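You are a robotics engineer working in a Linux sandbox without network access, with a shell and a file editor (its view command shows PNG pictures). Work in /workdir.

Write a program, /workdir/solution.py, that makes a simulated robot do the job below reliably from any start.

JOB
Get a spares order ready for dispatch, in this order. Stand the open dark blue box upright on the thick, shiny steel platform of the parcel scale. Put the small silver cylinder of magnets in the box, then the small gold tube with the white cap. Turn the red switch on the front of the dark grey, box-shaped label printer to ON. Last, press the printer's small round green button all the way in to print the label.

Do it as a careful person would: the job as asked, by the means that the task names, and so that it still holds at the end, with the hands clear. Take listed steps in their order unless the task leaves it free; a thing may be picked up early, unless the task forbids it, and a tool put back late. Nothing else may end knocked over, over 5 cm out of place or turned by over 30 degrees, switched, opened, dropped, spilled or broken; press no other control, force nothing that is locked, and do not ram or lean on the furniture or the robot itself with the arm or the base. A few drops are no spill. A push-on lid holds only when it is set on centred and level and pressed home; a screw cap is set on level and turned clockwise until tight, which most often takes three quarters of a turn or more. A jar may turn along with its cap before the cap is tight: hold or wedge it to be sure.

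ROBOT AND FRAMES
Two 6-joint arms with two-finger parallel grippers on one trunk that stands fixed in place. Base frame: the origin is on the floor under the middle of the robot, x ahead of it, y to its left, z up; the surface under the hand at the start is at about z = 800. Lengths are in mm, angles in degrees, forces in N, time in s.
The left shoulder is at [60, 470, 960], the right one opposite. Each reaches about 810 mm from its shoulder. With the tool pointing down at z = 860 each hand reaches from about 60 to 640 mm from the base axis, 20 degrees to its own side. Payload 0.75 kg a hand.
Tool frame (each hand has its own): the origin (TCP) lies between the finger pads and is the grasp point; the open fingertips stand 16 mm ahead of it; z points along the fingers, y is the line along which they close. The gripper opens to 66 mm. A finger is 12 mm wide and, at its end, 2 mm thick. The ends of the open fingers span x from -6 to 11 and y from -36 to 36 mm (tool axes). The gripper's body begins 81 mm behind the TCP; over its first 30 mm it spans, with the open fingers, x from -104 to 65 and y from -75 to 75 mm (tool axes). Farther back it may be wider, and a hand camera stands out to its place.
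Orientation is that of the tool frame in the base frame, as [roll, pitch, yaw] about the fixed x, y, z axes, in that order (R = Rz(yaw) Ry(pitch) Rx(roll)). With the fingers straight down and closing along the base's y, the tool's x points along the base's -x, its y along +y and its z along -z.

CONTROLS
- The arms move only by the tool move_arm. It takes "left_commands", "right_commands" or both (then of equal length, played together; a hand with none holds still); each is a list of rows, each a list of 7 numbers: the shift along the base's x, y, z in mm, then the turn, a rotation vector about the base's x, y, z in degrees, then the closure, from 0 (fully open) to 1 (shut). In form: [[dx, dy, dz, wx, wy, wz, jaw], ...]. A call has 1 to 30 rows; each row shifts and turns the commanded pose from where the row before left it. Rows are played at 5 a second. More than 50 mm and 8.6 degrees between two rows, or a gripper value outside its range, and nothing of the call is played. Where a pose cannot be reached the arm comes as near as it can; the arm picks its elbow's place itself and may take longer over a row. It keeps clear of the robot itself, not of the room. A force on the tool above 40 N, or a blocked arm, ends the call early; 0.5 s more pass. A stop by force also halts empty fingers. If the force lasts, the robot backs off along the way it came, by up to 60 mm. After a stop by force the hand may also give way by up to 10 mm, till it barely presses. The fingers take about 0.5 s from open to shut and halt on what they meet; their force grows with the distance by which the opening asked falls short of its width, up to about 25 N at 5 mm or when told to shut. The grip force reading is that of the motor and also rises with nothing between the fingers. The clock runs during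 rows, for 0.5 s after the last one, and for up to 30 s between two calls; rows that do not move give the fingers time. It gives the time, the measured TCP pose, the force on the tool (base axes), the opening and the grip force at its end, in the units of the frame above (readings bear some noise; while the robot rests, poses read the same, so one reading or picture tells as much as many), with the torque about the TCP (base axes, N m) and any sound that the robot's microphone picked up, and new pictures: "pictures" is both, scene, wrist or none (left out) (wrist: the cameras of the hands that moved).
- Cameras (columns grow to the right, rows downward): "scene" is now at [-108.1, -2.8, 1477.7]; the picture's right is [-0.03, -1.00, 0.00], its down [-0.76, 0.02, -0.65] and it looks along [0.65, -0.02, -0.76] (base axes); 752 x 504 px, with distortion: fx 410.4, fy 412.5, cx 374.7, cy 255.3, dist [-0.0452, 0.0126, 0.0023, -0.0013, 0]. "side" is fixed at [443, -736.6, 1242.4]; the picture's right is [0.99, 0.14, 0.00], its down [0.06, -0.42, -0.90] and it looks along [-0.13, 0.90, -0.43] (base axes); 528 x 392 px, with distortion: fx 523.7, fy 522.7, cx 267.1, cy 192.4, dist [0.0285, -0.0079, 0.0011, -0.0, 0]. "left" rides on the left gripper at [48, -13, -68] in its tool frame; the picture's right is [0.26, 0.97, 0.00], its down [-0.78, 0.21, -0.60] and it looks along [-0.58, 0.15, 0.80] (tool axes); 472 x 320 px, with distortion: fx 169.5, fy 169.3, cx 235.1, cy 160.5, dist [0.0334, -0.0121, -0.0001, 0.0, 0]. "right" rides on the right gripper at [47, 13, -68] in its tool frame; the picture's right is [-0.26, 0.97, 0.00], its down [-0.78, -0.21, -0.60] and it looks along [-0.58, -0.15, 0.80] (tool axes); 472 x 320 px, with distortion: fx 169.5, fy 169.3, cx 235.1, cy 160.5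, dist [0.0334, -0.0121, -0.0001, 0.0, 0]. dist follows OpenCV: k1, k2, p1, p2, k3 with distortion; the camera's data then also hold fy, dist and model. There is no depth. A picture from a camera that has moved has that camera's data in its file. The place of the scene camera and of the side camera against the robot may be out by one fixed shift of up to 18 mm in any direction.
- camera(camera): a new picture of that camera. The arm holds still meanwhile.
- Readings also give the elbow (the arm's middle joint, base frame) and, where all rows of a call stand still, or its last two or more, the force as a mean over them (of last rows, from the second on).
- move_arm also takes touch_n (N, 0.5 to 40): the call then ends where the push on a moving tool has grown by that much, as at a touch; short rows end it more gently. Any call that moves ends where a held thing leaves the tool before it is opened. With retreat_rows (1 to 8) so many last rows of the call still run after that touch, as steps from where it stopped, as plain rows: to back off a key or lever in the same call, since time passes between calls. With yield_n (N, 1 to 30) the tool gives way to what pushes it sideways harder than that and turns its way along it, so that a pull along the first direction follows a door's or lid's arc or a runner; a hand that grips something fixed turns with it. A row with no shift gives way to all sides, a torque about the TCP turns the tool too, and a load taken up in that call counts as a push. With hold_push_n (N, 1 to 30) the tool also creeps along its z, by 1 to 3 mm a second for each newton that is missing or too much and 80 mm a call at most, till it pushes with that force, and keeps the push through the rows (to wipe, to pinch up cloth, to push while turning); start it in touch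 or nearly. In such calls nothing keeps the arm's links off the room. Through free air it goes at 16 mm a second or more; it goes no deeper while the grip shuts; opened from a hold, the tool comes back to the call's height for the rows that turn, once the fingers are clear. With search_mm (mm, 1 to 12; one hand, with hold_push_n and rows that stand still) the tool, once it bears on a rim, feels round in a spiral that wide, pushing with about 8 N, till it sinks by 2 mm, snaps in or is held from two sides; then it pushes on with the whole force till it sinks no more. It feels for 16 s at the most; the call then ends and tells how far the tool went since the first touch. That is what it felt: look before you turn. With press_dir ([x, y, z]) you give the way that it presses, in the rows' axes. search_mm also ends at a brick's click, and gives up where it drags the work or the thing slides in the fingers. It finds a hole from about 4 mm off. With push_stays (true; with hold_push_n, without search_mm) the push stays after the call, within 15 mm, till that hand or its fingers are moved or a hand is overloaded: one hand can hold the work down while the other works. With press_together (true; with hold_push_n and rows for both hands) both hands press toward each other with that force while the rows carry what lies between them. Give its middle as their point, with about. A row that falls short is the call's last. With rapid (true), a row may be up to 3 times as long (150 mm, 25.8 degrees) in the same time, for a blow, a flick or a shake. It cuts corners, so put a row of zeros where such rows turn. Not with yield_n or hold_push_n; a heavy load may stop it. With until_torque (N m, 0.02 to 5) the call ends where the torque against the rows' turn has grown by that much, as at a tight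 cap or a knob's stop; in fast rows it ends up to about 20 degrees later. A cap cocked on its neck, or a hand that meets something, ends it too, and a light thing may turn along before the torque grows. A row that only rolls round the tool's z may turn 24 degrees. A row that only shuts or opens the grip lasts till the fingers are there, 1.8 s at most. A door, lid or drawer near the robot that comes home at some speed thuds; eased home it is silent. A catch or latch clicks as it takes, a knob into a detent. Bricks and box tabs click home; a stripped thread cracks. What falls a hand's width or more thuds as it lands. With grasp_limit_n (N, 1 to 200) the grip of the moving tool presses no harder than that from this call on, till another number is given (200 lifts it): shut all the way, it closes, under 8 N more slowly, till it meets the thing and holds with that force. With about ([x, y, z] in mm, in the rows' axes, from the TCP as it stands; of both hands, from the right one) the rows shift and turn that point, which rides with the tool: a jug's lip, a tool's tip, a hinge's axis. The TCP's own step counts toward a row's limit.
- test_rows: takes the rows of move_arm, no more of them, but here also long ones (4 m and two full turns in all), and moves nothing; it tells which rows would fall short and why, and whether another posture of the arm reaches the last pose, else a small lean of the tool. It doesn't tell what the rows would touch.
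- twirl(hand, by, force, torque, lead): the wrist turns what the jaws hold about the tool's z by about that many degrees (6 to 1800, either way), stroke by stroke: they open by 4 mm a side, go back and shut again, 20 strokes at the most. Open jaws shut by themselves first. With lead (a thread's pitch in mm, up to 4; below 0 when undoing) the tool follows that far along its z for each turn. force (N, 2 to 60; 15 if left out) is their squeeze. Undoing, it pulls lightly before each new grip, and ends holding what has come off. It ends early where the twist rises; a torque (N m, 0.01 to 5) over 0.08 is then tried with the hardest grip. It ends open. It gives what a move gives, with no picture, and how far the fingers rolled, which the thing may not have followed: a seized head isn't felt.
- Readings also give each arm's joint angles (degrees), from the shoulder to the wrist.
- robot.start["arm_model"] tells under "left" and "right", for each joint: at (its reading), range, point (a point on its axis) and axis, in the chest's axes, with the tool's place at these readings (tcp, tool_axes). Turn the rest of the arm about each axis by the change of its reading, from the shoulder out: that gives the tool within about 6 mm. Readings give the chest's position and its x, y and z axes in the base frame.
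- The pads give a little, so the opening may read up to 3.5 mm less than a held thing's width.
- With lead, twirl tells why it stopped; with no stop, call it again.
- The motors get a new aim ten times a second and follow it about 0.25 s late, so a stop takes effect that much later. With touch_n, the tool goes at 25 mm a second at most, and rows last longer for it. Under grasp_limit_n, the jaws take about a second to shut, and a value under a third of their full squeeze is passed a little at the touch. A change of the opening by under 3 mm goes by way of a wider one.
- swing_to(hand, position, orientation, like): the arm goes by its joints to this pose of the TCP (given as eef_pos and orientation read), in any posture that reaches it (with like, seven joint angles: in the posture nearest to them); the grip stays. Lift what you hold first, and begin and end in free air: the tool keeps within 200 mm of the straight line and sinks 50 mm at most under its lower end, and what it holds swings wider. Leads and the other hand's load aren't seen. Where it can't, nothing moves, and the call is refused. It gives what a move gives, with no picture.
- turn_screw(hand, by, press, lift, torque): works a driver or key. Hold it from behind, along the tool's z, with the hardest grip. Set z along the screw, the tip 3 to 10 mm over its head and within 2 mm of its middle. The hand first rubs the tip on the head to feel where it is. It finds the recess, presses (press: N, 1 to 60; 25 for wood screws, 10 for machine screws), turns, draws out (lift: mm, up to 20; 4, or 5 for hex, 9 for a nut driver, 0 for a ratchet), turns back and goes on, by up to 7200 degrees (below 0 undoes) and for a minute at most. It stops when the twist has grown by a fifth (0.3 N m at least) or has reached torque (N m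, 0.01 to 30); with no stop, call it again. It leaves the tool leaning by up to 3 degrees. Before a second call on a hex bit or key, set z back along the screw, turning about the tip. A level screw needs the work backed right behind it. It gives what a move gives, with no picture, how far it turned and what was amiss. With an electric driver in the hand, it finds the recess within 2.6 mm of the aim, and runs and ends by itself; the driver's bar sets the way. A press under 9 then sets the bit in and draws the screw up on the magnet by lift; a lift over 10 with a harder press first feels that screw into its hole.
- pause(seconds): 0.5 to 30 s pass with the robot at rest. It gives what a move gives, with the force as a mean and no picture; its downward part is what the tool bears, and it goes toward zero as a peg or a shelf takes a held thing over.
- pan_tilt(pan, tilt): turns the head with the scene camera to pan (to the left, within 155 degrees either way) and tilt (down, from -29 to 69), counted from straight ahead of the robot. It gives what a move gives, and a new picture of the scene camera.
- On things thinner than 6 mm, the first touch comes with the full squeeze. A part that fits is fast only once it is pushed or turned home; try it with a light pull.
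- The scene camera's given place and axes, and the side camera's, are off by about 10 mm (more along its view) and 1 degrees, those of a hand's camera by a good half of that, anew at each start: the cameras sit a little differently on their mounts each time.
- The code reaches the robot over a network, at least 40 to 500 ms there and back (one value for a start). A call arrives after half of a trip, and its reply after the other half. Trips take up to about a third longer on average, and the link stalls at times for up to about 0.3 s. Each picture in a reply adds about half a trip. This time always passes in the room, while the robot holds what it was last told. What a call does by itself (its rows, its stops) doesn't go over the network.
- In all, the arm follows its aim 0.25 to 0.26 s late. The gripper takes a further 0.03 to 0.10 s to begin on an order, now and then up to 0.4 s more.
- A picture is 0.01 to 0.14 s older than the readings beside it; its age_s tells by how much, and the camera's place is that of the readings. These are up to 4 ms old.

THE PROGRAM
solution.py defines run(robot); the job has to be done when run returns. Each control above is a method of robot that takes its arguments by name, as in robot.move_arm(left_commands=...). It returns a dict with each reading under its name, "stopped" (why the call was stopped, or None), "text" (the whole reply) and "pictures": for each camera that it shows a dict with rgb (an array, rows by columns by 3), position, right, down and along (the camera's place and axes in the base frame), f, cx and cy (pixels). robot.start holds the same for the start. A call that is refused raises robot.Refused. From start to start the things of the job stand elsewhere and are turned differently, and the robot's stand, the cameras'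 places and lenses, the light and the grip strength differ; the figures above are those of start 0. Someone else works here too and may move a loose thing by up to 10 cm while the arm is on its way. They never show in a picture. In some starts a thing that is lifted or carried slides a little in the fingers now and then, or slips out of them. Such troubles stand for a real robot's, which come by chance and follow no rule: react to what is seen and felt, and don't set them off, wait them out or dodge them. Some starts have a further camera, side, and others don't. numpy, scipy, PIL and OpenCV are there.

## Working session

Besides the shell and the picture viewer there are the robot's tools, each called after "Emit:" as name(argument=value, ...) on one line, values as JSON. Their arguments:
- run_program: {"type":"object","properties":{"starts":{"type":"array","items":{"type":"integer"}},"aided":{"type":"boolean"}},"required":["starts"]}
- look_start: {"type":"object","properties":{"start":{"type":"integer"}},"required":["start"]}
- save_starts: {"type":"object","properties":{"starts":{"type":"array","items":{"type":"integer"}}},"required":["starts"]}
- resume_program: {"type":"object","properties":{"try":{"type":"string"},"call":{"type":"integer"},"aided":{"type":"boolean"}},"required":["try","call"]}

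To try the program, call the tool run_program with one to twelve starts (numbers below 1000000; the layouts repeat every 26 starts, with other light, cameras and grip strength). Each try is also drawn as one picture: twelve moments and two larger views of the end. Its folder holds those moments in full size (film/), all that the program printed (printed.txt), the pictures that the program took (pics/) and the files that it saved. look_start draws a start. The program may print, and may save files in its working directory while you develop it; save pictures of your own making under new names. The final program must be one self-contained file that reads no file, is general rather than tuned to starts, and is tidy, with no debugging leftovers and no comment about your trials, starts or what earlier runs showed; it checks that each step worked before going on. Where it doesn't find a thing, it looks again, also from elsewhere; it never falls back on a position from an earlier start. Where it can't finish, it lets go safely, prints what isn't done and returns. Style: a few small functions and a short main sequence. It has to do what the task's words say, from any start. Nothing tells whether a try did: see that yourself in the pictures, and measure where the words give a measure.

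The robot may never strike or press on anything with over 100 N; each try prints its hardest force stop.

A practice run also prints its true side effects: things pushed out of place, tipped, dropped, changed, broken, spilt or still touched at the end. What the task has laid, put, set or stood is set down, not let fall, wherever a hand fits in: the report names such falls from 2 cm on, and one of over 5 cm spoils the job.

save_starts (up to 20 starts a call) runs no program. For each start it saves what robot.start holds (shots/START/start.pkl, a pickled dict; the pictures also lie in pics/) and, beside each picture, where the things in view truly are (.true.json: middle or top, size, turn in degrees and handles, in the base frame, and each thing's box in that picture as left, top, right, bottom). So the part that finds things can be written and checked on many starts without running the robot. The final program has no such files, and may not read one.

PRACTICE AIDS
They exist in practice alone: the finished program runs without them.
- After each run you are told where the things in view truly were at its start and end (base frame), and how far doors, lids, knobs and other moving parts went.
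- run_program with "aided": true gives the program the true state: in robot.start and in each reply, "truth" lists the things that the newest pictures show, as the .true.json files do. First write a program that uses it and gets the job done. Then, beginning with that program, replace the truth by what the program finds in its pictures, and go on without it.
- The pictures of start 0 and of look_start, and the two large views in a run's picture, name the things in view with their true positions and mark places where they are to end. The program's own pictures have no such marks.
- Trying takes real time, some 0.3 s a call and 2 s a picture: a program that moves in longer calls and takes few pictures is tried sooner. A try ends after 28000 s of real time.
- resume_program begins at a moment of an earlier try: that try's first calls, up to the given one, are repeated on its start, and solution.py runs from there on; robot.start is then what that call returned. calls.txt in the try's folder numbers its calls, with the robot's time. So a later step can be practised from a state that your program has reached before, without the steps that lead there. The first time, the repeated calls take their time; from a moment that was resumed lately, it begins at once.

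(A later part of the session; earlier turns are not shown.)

View /workdir/dev/m.png

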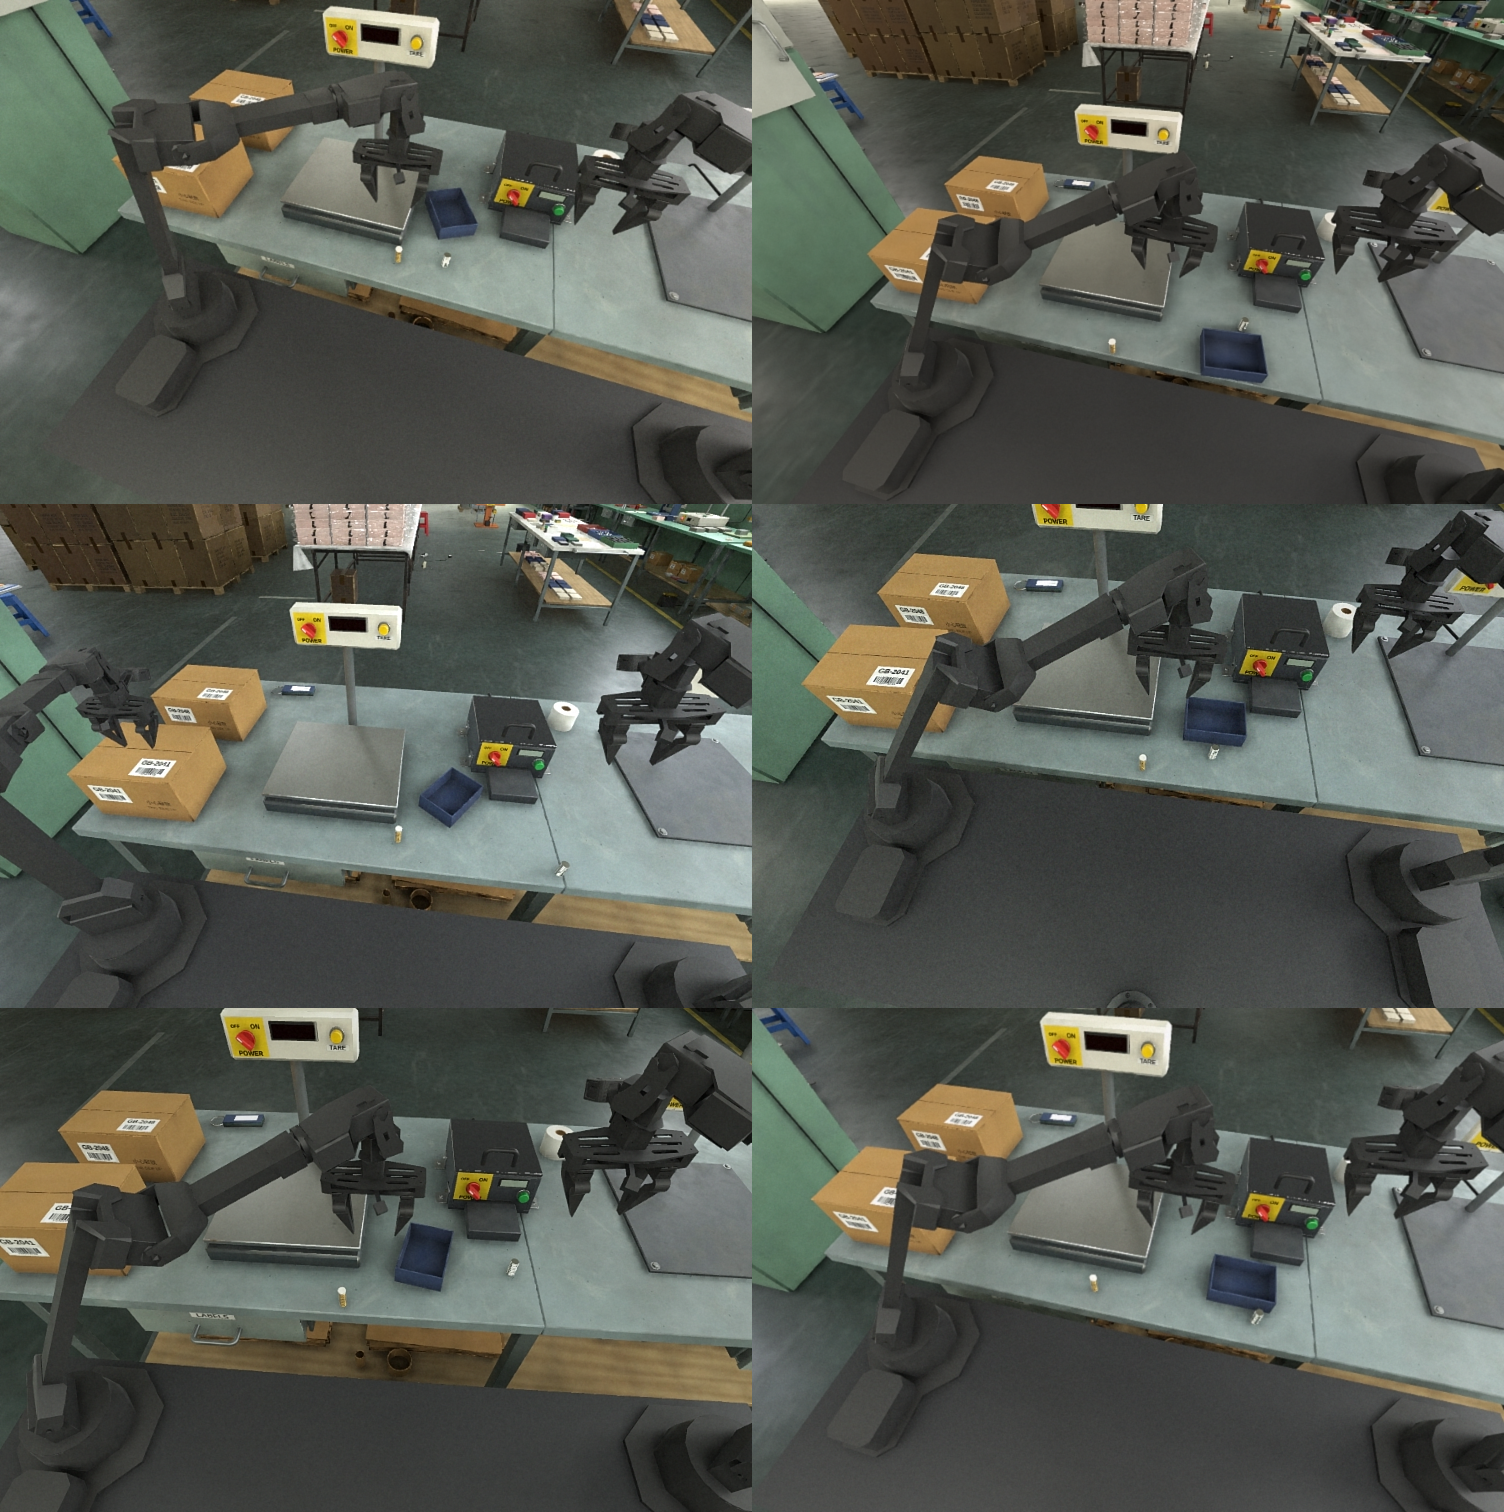

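```bash
cd /workdir; python3 - <<'E'
import cv2,numpy as np,json
out=[]
for i in (0,2,8,12):
    row=[]
    for cam in ('scene','side'):
        im=cv2.imread(f'shots/{i}/pics/000_{cam}.png')
        T={t['name']:t for t in json.load(open(f'shots/{i}/pics/000_{cam}.true.json'))['things']}
        b=T.get('label printer power switch',{}).get('box',[300,200,320,220])
        cx,cy=(b[0]+b[2])//2+10,(b[1]+b[3])//2
        r=55 if cam=='scene' else 90
        c=cv2.getRectSubPix(im,(2*r,2*r),(cx,cy))
        row.append(cv2.resize(c,(380,380),interpolation=cv2.INTER_CUBIC))
    out.append(np.vstack(row))
cv2.imwrite('dev/m.png',np.hstack(out))
ims=[cv2.imread(f'/workdir/shots/{i}/pics/000_{c}.png') for i,c in ((2,'left'),(2,'right'),(7,'left'),(7,'right'),(10,'left'),(10,'right'))]
cv2.imwrite('/workdir/dev/m2.png',np.hstack([np.vstack(ims[i:i+2]) for i in (0,2,4)]))
E
```

```text
(no output)
```

View /workdir/dev/m.png

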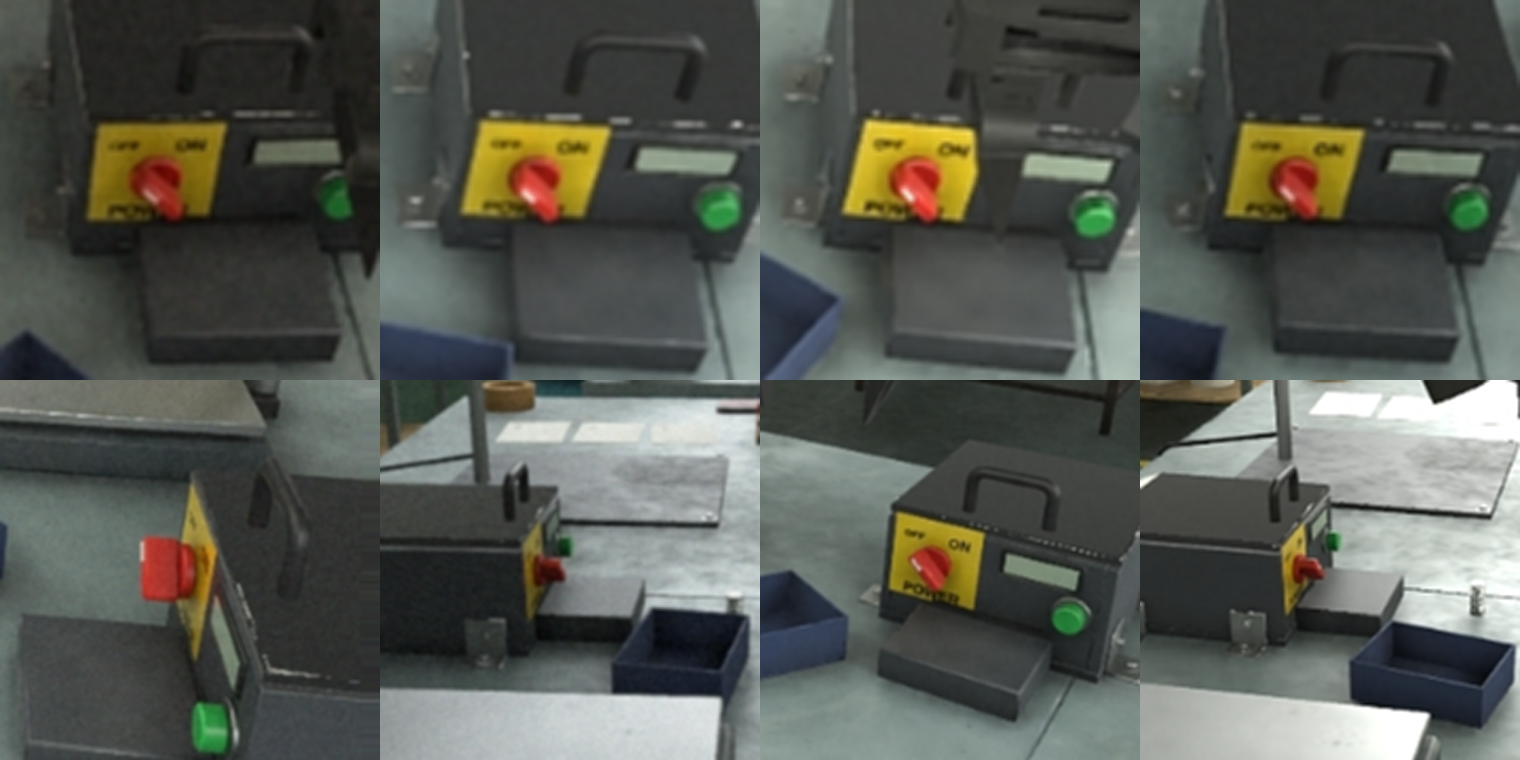

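View /workdir/dev/m2.png

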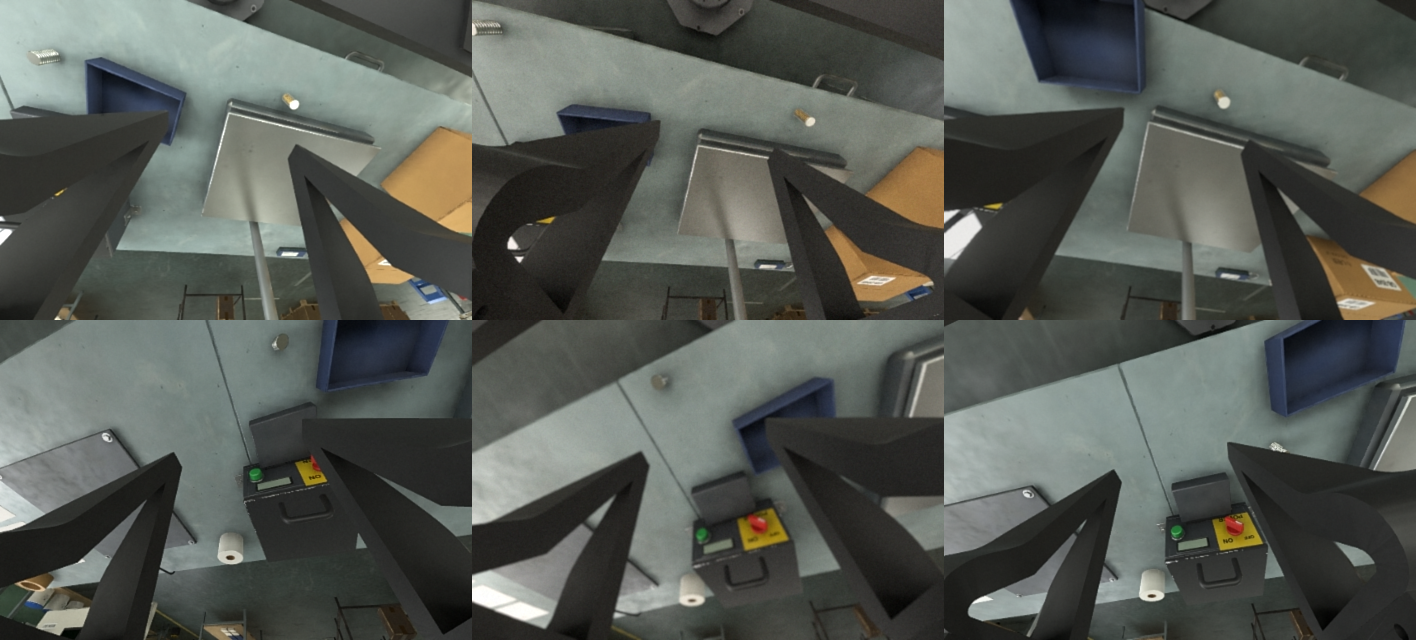

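```bash
cd /workdir; cat > solution.py <<'E'
import numpy as np, pickle, os, sys
from scipy.spatial.transform import Rotation as Rot
np.set_printoptions(precision=1,suppress=True)
LOG=[]
def pose(r,h): return np.array(r[h+'_eef_pos']),Rot.from_euler('xyz',r[h+'_orientation'],degrees=True)
def down(yaw=0,tilt=0):
    return Rot.from_euler('z',yaw,degrees=True)*Rot.from_euler('y',-tilt,degrees=True)*Rot.from_matrix(np.diag([-1.,1,-1]))
class A:
    def __init__(s,robot,h):
        s.robot=robot;s.h=h;s.p,s.R=pose(robot.start,h);s.jaw=0
    def go(s,p,R=None,pics='wrist',tag='',step=35,**k):
        p=np.array(p,float);R=s.R if R is None else R
        d=p-s.p;w=(R*s.R.inv()).as_rotvec(degrees=True)
        n=int(max(1,np.ceil(np.linalg.norm(d)/step),np.ceil(np.linalg.norm(w)/8)))
        rows=[[*(d/n),*(w/n),s.jaw]]*n+[[0]*6+[s.jaw]]
        if pics: k['pictures']=pics
        r=s.robot.move_arm(**{s.h+'_commands':rows},**k)
        s.p,s.R=p,R
        q,Q=pose(r,s.h)
        print(tag,s.h,p,'err',q-p,(Q*R.inv()).as_rotvec(degrees=True),'F',r[s.h+'_force'],r['stopped'],r['t'])
        LOG.append((tag,s.h,r));return r
def run(robot):
    print(os.getcwd(),os.path.exists('/workdir/dev'))
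    LOG.append(('start','',robot.start))
    L=A(robot,'left');R=A(robot,'right')
    r=L.go([300,420,1080],pics=None);print(r['text'],list(r))
    R.go([300,-470,1080],pics=None)
    r=robot.pan_tilt(pan=0,tilt=48);LOG.append(('scene','',r))
    L.go([330,120,1000],down(-50),tag='a')
    L.jaw=1;L.go(L.p,tag='shut')
    L.jaw=.5;L.go(L.p,tag='half')
    L.jaw=0
    L.go([362,86,950],tag='b')
    L.go([362,86,900],tag='c',pics='both')
    L.go([320,120,900],tag='d')
    L.go([362,86,900],down(0),tag='e')
    L.go([362,86,900],down(-90),tag='f')
    L.go([400,-20,920],down(-55,15),tag='g')
    L.go([480,230,960],down(-30),tag='h')
    L.go([300,420,1080],down(),pics=None)
    R.go([332,-179,1000],down(45),tag='a')
    R.go([332,-179,900],down(45),tag='b',pics='both')
    R.go([332,-179,900],down(0),tag='c')
    R.go([450,-220,960],down(0,30),tag='d')
    R.go([500,-220,920],down(0,55),tag='e',pics='both')
    LOG.append(('side','',robot.camera(camera='side')))
    R.go([480,-220,960],down(0,55),pics=None)
    R.go([480,-220,960],down(0,55)*Rot.from_euler('z',90,degrees=True),tag='f')
    R.go([480,-220,960],down(0,55)*Rot.from_euler('z',179,degrees=True),tag='g',pics='both')
    LOG.append(('side','',robot.camera(camera='side')))
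    pickle.dump(LOG,open('log.pkl','wb'))
E
```

```text
(no output)
```

Emit:
run_program(starts=[0], aided=true)

```text
start 0: the program ran to its end; ended at 43 s after 24 calls; force stops 0; side effects: none; picture: runs/003_start0/film.png
truly, at the start (base frame, mm): box base middle [410.0, -60.0, 822.0], turned 131.0 degrees; parcel scale platform top [550.0, 250.0, 859.0], turned -90.0 degrees; magnet stack middle [332.0, -179.0, 820.0], turned 172.0 degrees; eyelet refill tube middle [362.0, 86.0, 825.0], turned -142.0 degrees; label printer power switch middle [587.0, -168.0, 875.0], turned to 0.0 degrees (shut 0.0, open 90.0); label printer print button middle [590.0, -290.0, 860.0], slid to -0.0 (shut 0.0, open 5.0); parcel scale pan middle [550.0, 250.0, 854.0], slid to 1.2 (shut -2.0, open 10.0); parcel scale middle [578.0, 250.0, 1000.0], turned -90.0 degrees; parcel scale tare button middle [705.0, 150.0, 1159.0], slid to -0.0 (shut 0.0, open 5.0)
truly, at the end (base frame, mm): box base middle [410.0, -60.0, 822.0], turned 131.0 degrees; parcel scale platform top [550.0, 250.0, 859.0], turned -90.0 degrees; magnet stack middle [332.0, -179.0, 820.0], turned 172.0 degrees; eyelet refill tube middle [362.0, 86.0, 825.0], turned -142.0 degrees; label printer power switch middle [587.0, -168.0, 875.0], turned to 0.0 degrees (shut 0.0, open 90.0); label printer print button middle [590.0, -290.0, 860.0], slid to -0.0 (shut 0.0, open 5.0); label printer lid middle [705.0, -220.0, 918.0], turned to -0.0 degrees (shut 0.0, open 100.0); parcel scale pan middle [550.0, 250.0, 854.0], slid to 1.2 (shut -2.0, open 10.0); sample carton middle [430.0, 720.0, 875.0], turned -88.0 degrees; parcel scale middle [578.0, 250.0, 1000.0], turned -90.0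 degrees; parcel scale power switch middle [702.0, 340.0, 1149.0], turned to 0.0 degrees (shut 0.0, open 90.0); dispatch bench labels drawer middle [441.0, 400.0, 681.0], slid to 0.0 (shut 0.0, open 328.0)
truly, parts that move: label printer power switch turns from 0 (shut) to 90 (open) degrees: 0 at the start, 0 to 0 on the way, 0 at the end; label printer print button slides from 0 (shut) to 5 (open) mm: -0 at the start, -0 to -0 on the way, -0 at the end; parcel scale pan slides from -2 (shut) to 10 (open) mm: 1.2 at the start, 1.2 to 1.2 on the way, 1.2 at the end; parcel scale tare button slides from 0 (shut) to 5 (open) mm: -0 at the start, -0 to -0 on the way, -0 at the end; parcel scale power switch turns from 0 (shut) to 90 (open) degrees: 0 at the start, 0 to 0 on the way, 0 at the end; dispatch bench labels drawer slides from 0 (shut) to 328 (open) mm: 0 at the start, 0 to 0 on the way, 0 at the end; label printer lid turns from 0 (shut) to 100 (open) degrees: -0 at the start, -0 to -0 on the way, -0 at the end
 a turn about the tool's z of: [180.0, -160.0]
chest position: [-0.0, 0.0, 960.0]
chest axes: [[1.0, 0.0, 0.0], [0.0, 1.0, 0.0], [0.0, 0.0, 1.0]]
head pan, tilt: [-1.6, 49.5] ['stopped', 'text', 't', 'left_eef_pos', 'left_orientation', 'left_force', 'left_ft_torque', 'left_width', 'left_grip_force', 'left_joint angles', 'left_elbow', 'right_eef_pos', 'right_orientation', 'right_force', 'right_ft_torque', 'right_width', 'right_grip_force', 'right_joint angles', 'right_elbow', "left joints allow a turn about the tool's z of", 'chest position', 'chest axes', 'head pan, tilt', 'truth', 'pictures']
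 right [ 300. -470. 1080.] err [ 1.2 -1.   0.9] [ 0.5  0.7 -0. ] F [11.1, 0.5, 7.5] None 5.3
a left [ 330.  120. 1000.] err [-1.1  3.1  6.4] [-0.7  0.7  0.3] F [-9.1, 13.0, -6.0] None 9.0
shut left [ 330.  120. 1000.] err [-1.7  2.5  6.8] [-0.7  0.7  0.2] F [-7.9, 11.3, -3.7] None 10.4
half left [ 330.  120. 1000.] err [-1.6  2.4  6.8] [-0.7  0.7  0.2] F [2.4, -2.6, 2.3] None 12.5
b left [362.  86. 950.] err [-5.9  3.6  6. ] [-0.2  1.   0.2] F [-11.8, 13.0, -2.5] None 13.7
c left [362.  86. 900.] err [-2.9  1.9  9.5] [-0.8  0.5  0.2] F [0.6, -2.6, 5.4] None 14.9
d left [320. 120. 900.] err [-2.2  4.4 -6.2] [0.9 1.8 0.2] F [12.1, -14.4, -1.3] None 16.2
e left [362.  86. 900.] err [-4.   3.3  5.5] [-0.5 -0.3 -0.3] F [-9.9, 11.1, 0.5] None 18.4
f left [362.  86. 900.] err [-3.7  2.7  5.8] [0.1 1.6 0.2] F [-5.0, 4.4, 1.5] None 21.6
g left [400. -20. 920.] err [-2.8  5.5  3.7] [-0.2  1.2 -0.3] F [-12.0, 18.9, -0.9] None 23.4
h left [480. 230. 960.] err [ -1.3  -0.2 -11.4] [-0.2  1.9  0.1] F [13.9, -8.5, -2.2] None 25.8
 left [ 300.  420. 1080.] err [ 2.3 -0.4  5.4] [-0.9  0.4 -0.1] F [11.6, -3.9, 4.1] None 28.4
a right [ 332. -179. 1000.] err [-3.1 -4.9  0. ] [ 0.1  0.8 -0.3] F [-8.7, -9.4, -3.3] None 31.0
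b right [ 332. -179.  900.] err [-0.2 -2.1  4.3] [ 0.7  0.1 -0.1] F [2.2, 2.0, 6.7] None 32.4
c right [ 332. -179.  900.] err [-0.3 -2.8  1.5] [ 0.5 -0.1  0.3] F [3.5, 2.0, 3.2] None 34.5
d right [ 450. -220.  960.] err [ -2.6  -0.8 -12.4] [-1.1  1.7  0.3] F [8.7, 7.9, -2.4] None 36.1
e right [ 500. -220.  920.] err [ 0.1 -1.5  3.5] [ 0.6 -0.2  0.4] F [2.9, 1.2, 5.7] None 37.7
 right [ 480. -220.  960.] err [  0.7  -1.2 -11.3] [-0.5  0.9  0.5] F [11.8, 7.3, -4.8] None 39.1
f right [ 480. -220.  960.] err [-1.9 -3.7 -9.8] [-16.7   1.5  10.3] F [-1.6, -2.9, -3.1] None 41.8
g right [ 480. -220.  960.] err [-2.2 -3.4 -9.8] [-88.1   2.3  62.3] F [-1.6, -1.7, -2.0] None 42.7
```

```bash
cd /workdir; ls runs runs/003_start0 runs/003_start0/*/ | head -80 | tr '\n' ' '; head -c 1500 runs/003_start0/printed.txt; head -5 runs/003_start0/calls.txt | cut -c1-300
```

```text
runs: 003_start0  runs/003_start0: calls.txt film film.png log.pkl pics printed.txt solution.py  runs/003_start0/film/: 00_0s.png 01_5s.png 02_6s.png 03_12s.png 04_15s.png 05_22s.png 06_22s.png 07_28s.png 08_32s.png 09_38s.png 10_43s.png 11_43s.png  runs/003_start0/pics/: 000_left.json 000_left.png 000_right.json 000_right.png 000_scene.json 000_scene.png 000_side.json 000_side.png 004_scene.json 004_scene.png 005_left.json 005_left.png 006_left.json 006_left.png 007_left.json 007_left.png 009_left.json 009_left.png 010_left.json 010_left.png 010_scene.json 010_scene.png 011_left.json 011_left.png 012_left.json 012_left.png 013_left.json 013_left.png 015_left.json 015_left.png 016_left.json 016_left.png 019_right.json 019_right.png 020_right.json 020_right.png 020_scene.json 020_scene.png 021_right.json 021_right.png 022_right.json 022_right.png 023_right.json 023_right.png 023_scene.json 023_scene.png 024_side.json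 024_side.png 026_right.json 026_right.png 027_right.json 027_right.png 027_scene.json /workdir/runs/003_start0 True
 left [ 300.  420. 1080.] err [ 3.1 -0.5  5.9] [-0.8  0.2  0. ] F [11.9, -3.7, 5.6] None 3.0
t: 3.0
left_eef_pos: [303.1, 419.5, 1085.9]
left_orientation: [-179.7, -0.6, 179.9]
left_force: [11.9, -3.7, 5.6]
left_ft_torque: [0.02, -0.51, 0.03]
left_width: 65.9
left_grip_force: 0.0
left_joint angles: [11.5, -20.4, 0.0, 105.9, 0.4, 95.1, 11.4]
left_elbow: [12.1, 479.8, 1262.2]
right_eef_pos: [279.8, -217.5, 1124.6]
right_orientation: [-179.5, -0.3, 180.0]
right_force: [-1.0, -0.5, -1.6]
right_ft_torque: [0.29, -0.15, 0.01]
right_width: 65.9
right_grip_force: 0.1
right_joint angles: [49.0, -3.1, 0.0, 81.2, -0.1, 102.5, 48.9]
right_elbow: [87.9, -437.0, 1263.0]
left joints allow a turn about the tool's z of: [180.0, -160.0]
chest position: [-0.0, 0.0, 960.0]
chest axes: [[1.0, 0.0, 0.0], [0.0, 1.0, 0.0], [0.0, 0.0, 1.0]]
head pan, tilt: [-1.6, 49.5] ['stopped', 'text', 't', 'left_eef_pos', 'left_orientation', 'left_force', 'left_ft_torque', 'left_width', 'left_grip_force', 'left_joint angles', 'left_elbow', 'right_eef_pos', 'right_orientation', 'right_force', 'right_ft_torque', 'right_width', 'right_grip_force', 'right_joint angles', 'right_elbow', "left joints allow a turn about the tool's z of", 'chest position', 'chest axes', 'head pan, tilt', 'truth', 'pictures']
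 right [ 300. -470. 1080.] err [ 1.2 -1.   0.9] [ 0.5  0.7 -0. ] F [11.1, 0.5, 7.5] None 5.3
a left [ 330.  120. 1000.] err [-1.1  3.1  6.4] [-0.7  0.7  0.3] F [-9.1, 13.0, -6.0] None 9.01 3.0 s move_arm
2 5.3 s move_arm
3 6.4 s pan_tilt
4 9.0 s move_arm
5 10.4 s move_arm
```

View /workdir/runs/003_start0/film.png

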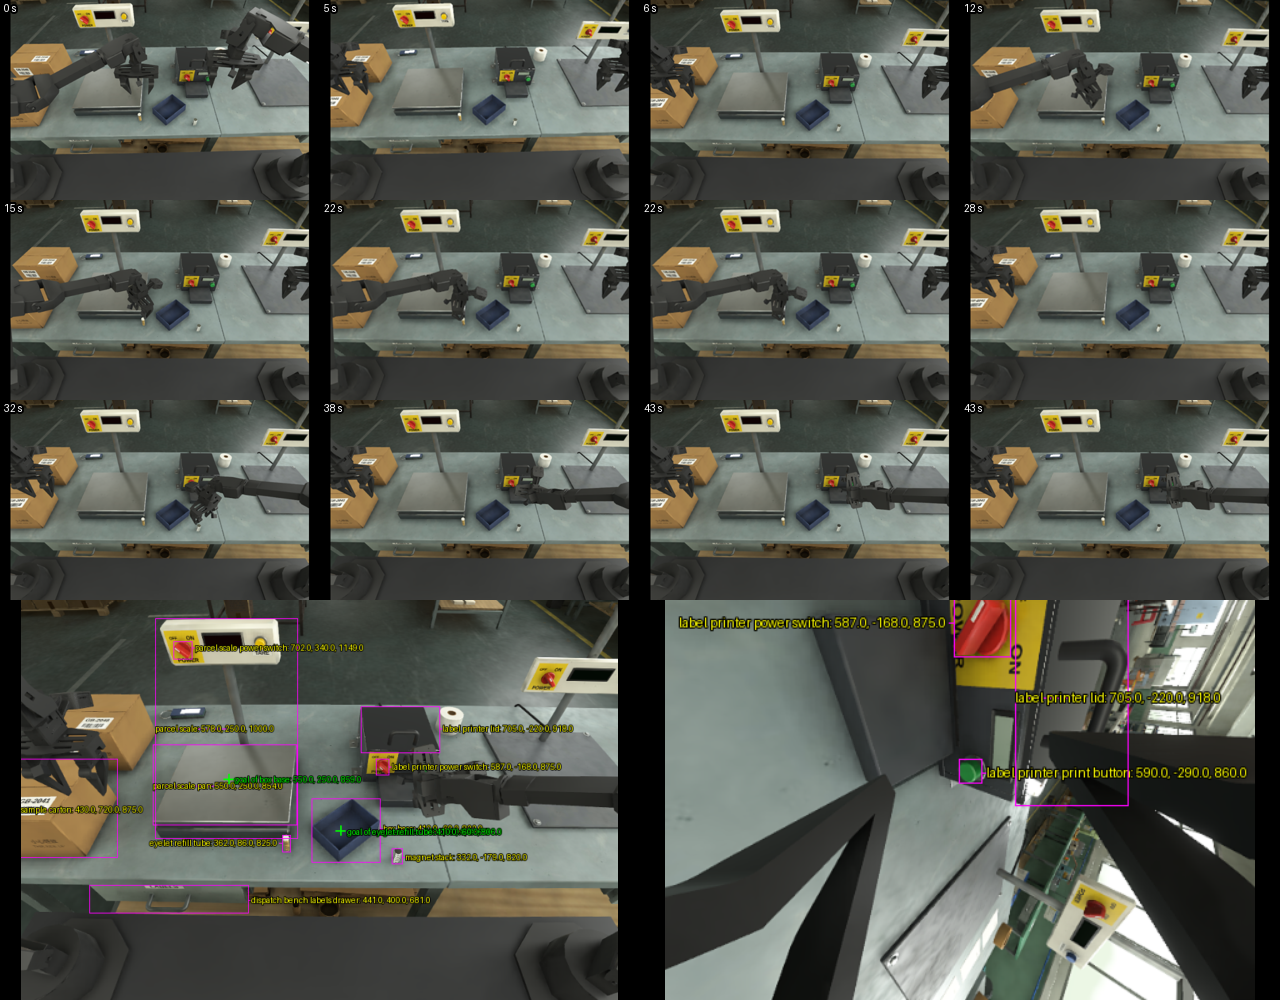

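```bash
cd /workdir; cat > dev/util.py <<'E'
import numpy as np,cv2,pickle,json,glob
from scipy.spatial.transform import Rotation as Rot
np.set_printoptions(precision=1,suppress=True,linewidth=200)
def proj(p,X):
    X=np.atleast_2d(X).astype(float)
    R=np.array([p['right'],p['down'],p['along']]);c=(X-p['position'])@R.T
    z=np.maximum(c[:,2],1e-3)
    x,y=c[:,0]/z,c[:,1]/z;k1,k2,p1,p2,k3=p['dist'];r=np.minimum(x*x+y*y,4);s=1+k1*r+k2*r*r
    return np.c_[p['f']*(x*s+2*p1*x*y+p2*(r+2*x*x))+p['cx'],p['fy']*(y*s+p1*(r+2*y*y)+2*p2*x*y)+p['cy']]
def wire(t):
    n=t['name'];out=[]
    a=np.linspace(0,2*np.pi,24)
    if n in('box base',):
        c=np.array(t['centre']);R=Rot.from_euler('z',t['yaw'],degrees=True).as_matrix()
        for z in t['foot_top_z']:
            out.append(np.array([[70,50,0],[70,-50,0],[-70,-50,0],[-70,50,0],[70,50,0]])@R.T+[c[0],c[1],z])
    if n in('magnet stack','eyelet refill tube'):
        c=t['centre'];r=t['size'][0]/2
        for z in t['foot_top_z']: out.append(np.c_[c[0]+r*np.cos(a),c[1]+r*np.sin(a),z+0*a])
    if n=='parcel scale platform':
        out.append(np.array([[140,160,0],[140,-160,0],[-140,-160,0],[-140,160,0],[140,160,0]])+t['top'])
    if n in('label printer power switch','label printer print button'):
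        c=t['handles'][0];out.append(np.c_[c[0]+0*a,c[1]+10*np.cos(a),c[2]+10*np.sin(a)])
    return out
def overlay(p,truth,k=1):
    im=cv2.resize(p['rgb'][...,::-1].copy(),None,fx=k,fy=k,interpolation=cv2.INTER_CUBIC)
    for t in truth:
        for w in wire(t):
            if ((w-p['position'])@p['along']).min()<5: continue
            cv2.polylines(im,[np.round(((proj(p,w)+.5)*k-.5)*16).astype(np.int32)],False,(0,0,255),1,cv2.LINE_AA,4)
    return im
def sheet(ims,n,path='/workdir/dev/m.png'):
    h=max(i.shape[0] for i in ims);w=max(i.shape[1] for i in ims)
    out=np.zeros((h*((len(ims)+n-1)//n),w*n,3),np.uint8)
    for j,i in enumerate(ims):
        if i.ndim==2: i=np.dstack([i]*3)
        out[j//n*h:j//n*h+i.shape[0],j%n*w:j%n*w+i.shape[1]]=i
    cv2.imwrite(path,out)
def label(im,s):
    cv2.putText(im,str(s),(4,14),0,.45,(0,0,0),3);cv2.putText(im,str(s),(4,14),0,.45,(0,255,255),1);return im
def pose(r,h): return np.array(r[h+'_eef_pos']),Rot.from_euler('xyz',r[h+'_orientation'],degrees=True).as_matrix()
E
cd dev; python3 - <<'E'
from util import *
L=pickle.load(open('../runs/003_start0/log.pkl','rb'))
T=L[0][2]['truth'];print(type(T),str(T)[:200])
T=T['things'] if isinstance(T,dict) else T
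ims=[]
for tag,h,r in L:
    if h and h in r.get('pictures',{}):
        p=r['pictures'][h];im=overlay(p,T)
        q,Q=pose(r,h);w=r[h+'_width']/2
        for s in(1,-1):
            for x in (-6,0,11):
                u=proj(p,q+Q@[x,s*w,16])[0];cv2.circle(im,tuple(int(v) for v in u),2,(0,255,0),-1)
        ims.append(label(im,h+' '+tag+' %.1f'%(2*w)))
sheet(ims[:15],3)
E
```

```text
<class 'list'> [{'name': 'box base', 'centre': [410.0, -60.0, 822.0], 'size': [140.0, 100.0, 45.0], 'yaw': 131.0, 'tilt': 0, 'foot_top_z': [800.0, 845.0]}, {'name': 'parcel scale platform', 'top': [550.0, 250.0, 859
```

View /workdir/dev/m.png

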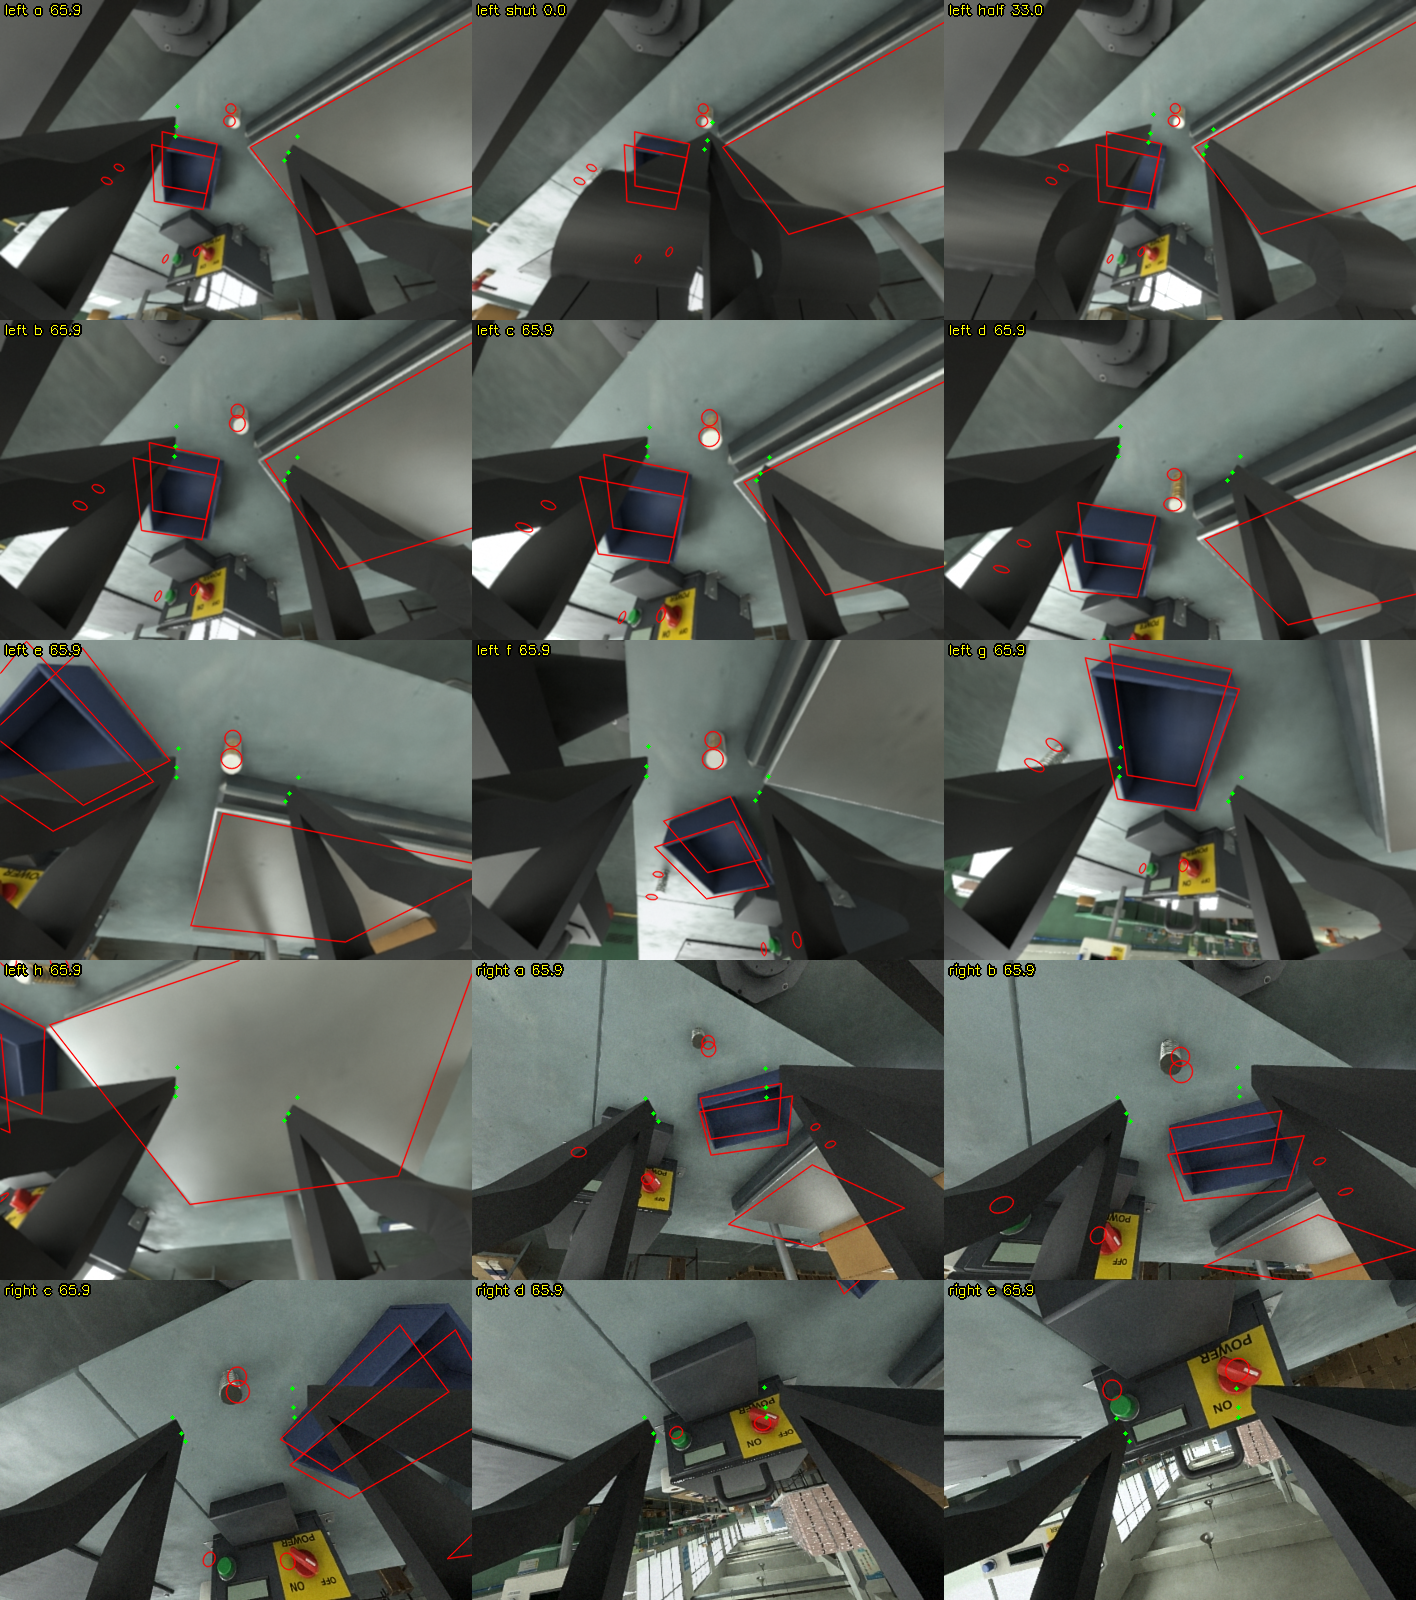

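```bash
cd /workdir/dev; python3 - <<'E'
from util import *
L=pickle.load(open('../runs/003_start0/log.pkl','rb'))
ims=[]
def g(im): return (255*(im/255.)**.6).astype(np.uint8)
for tag,h,r in L:
    if (h,tag) in (('left','h'),('right','b'),('left','shut')):
        ims.append(cv2.resize(g(r['pictures'][h]['rgb'][80:240,130:360,::-1]),None,fx=3,fy=3,interpolation=cv2.INTER_CUBIC))
im=cv2.imread('../shots/0/pics/000_side.png')[0:160,100:330];ims.append(cv2.resize(g(im),None,fx=3,fy=3,interpolation=cv2.INTER_CUBIC))
for tag,h,r in L:
    if tag=='side': ims.append(cv2.resize(g(r['pictures']['side']['rgb'][100:392,128:,::-1]),None,fx=1.64,fy=1.64))
sheet(ims,2)
# kinematics
from scipy.optimize import least_squares
M=L[0][2]['arm_model']
def fk(h,q):
    m=M[h];p=np.array(m['tcp']);R=np.array(m['tool_axes']).T
    for j in range(6,-1,-1):
        A=Rot.from_rotvec(np.radians(q[j]-m['at'][j])*np.array(m['axis'][j])).as_matrix()
        p=A@(p-m['point'][j])+m['point'][j];R=A@R
    return p+[0,0,960],R
for tag,h,r in L:
    if h:
        p,R=fk(h,r[h+'_joint angles']);q,Q=pose(r,h)
        print(h,tag,r[h+'_joint angles'],p-q,Rot.from_matrix(R@Q.T).as_rotvec(degrees=True))
for i in (0,1,2):
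  s=pickle.load(open(f'../shots/{i}/start.pkl','rb'))
  for h in('left','right'):
    q,Q=pose(s,h);p=s['pictures'][h];print(h,Q.T@(p['position']-q),np.round(Q.T@p['along']*1000),p['cx'],p['cy'])
E
```

```text
left  [11.5, -20.4, 0.0, 105.9, 0.4, 95.1, 11.4] [-0.  -0.3 -0.1] [0. 0. 0.]
right  [-0.3, -21.5, 0.0, 107.7, 0.0, 94.8, -0.4] [ 0.1 -0.3  0.2] [ 0.  -0.   0.1]
left a [51.8, 15.9, 0.0, 79.0, 1.0, 85.0, 1.9] [-0.2 -0.1  0.5] [-0.  -0.  -0.1]
left shut [51.9, 16.0, 0.0, 78.9, 1.0, 85.0, 1.9] [ 0.1 -0.3 -0.2] [-0.  -0.  -0.1]
left half [51.9, 16.0, 0.0, 78.9, 1.0, 85.0, 1.9] [-0.  -0.2 -0.2] [-0.  -0.  -0.1]
left b [51.7, 26.5, 0.0, 72.3, 1.0, 81.7, 1.7] [-0.   0.   0.3] [-0.1  0.  -0. ]
left c [51.6, 28.8, 0.0, 77.7, 1.0, 73.3, 1.4] [-0.3 -0.2 -0.2] [ 0.   0.1 -0.1]
left d [52.8, 21.3, 0.0, 93.2, 1.0, 67.3, 2.6] [0.4 0.1 0.1] [-0.  0.  0.]
left e [51.9, 28.5, 0.0, 79.0, 0.1, 72.1, 51.5] [-0.1  0.4 -0.2] [ 0.1  0.1 -0. ]
left f [51.5, 29.7, 0.0, 76.8, 1.3, 74.6, -38.8] [-0.2 -0.5  0.4] [-0.1  0.1 -0.1]
left g [54.8, 41.0, 0.0, 54.9, 1.2, 69.6, -0.6] [-0.1 -0.1 -0.5] [-0.  -0.   0.1]
left h [29.4, 27.8, 0.0, 71.7, 1.1, 82.2, -0.7] [-0.  -0.  -0.1] [0. 0. 0.]
left  [11.0, -20.8, 0.0, 106.3, 1.0, 94.7, 10.9] [ 0.1 -0.2  0. ] [-0.  -0.1 -0. ]
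right a [46.4, 7.6, 0.0, 92.0, 0.7, 81.0, 1.6] [ 0.  -0.3 -0.3] [-0.   0.1 -0.1]
right b [46.4, 13.3, 0.0, 103.3, 0.7, 63.1, 1.2] [-0.1 -0.5 -0.1] [-0.   0.1 -0.1]
right c [46.6, 13.4, 0.0, 103.7, 0.4, 62.6, 46.0] [-0.8 -0.   0.1] [-0.   0.1  0.1]
right d [40.7, 10.2, 0.0, 103.6, -25.6, 47.4, 54.4] [0.1 0.2 0.1] [ 0.1 -0.   0.1]
right e [41.7, 16.2, 0.0, 114.1, -86.4, 32.6, 112.7] [-0.  -0.3 -0.1] [-0. -0. -0.]
right  [43.8, 11.1, 0.0, 115.0, -77.2, 35.0, 103.0] [ 0.1 -0.1  0.6] [-0.  -0.1 -0. ]
right f [44.3, 11.0, 0.0, 114.7, -75.1, 36.9, 172.5] [ 0.  -0.2 -0.4] [-0.  0. -0.]
right g [44.3, 11.0, 0.0, 114.5, -74.4, 36.9, 172.4] [ 0.2 -0.1 -0.3] [-0.1  0.1 -0.1]
left [ 47.  -13.  -68.1] [-577.  154.  802.] 235.1 160.5
right [ 46.8  12.7 -68.2] [-577. -151.  803.] 235.1 160.5
left [ 48.4 -12.4 -68.2] [-575.  155.  803.] 235.1 160.5
right [ 47.9  12.4 -68.1] [-575. -150.  804.] 235.1 160.5
left [ 48.7 -12.4 -67.8] [-577.  155.  802.] 235.1 160.5
right [ 47.8  12.4 -67.9] [-576. -151.  803.] 235.1 160.5
```

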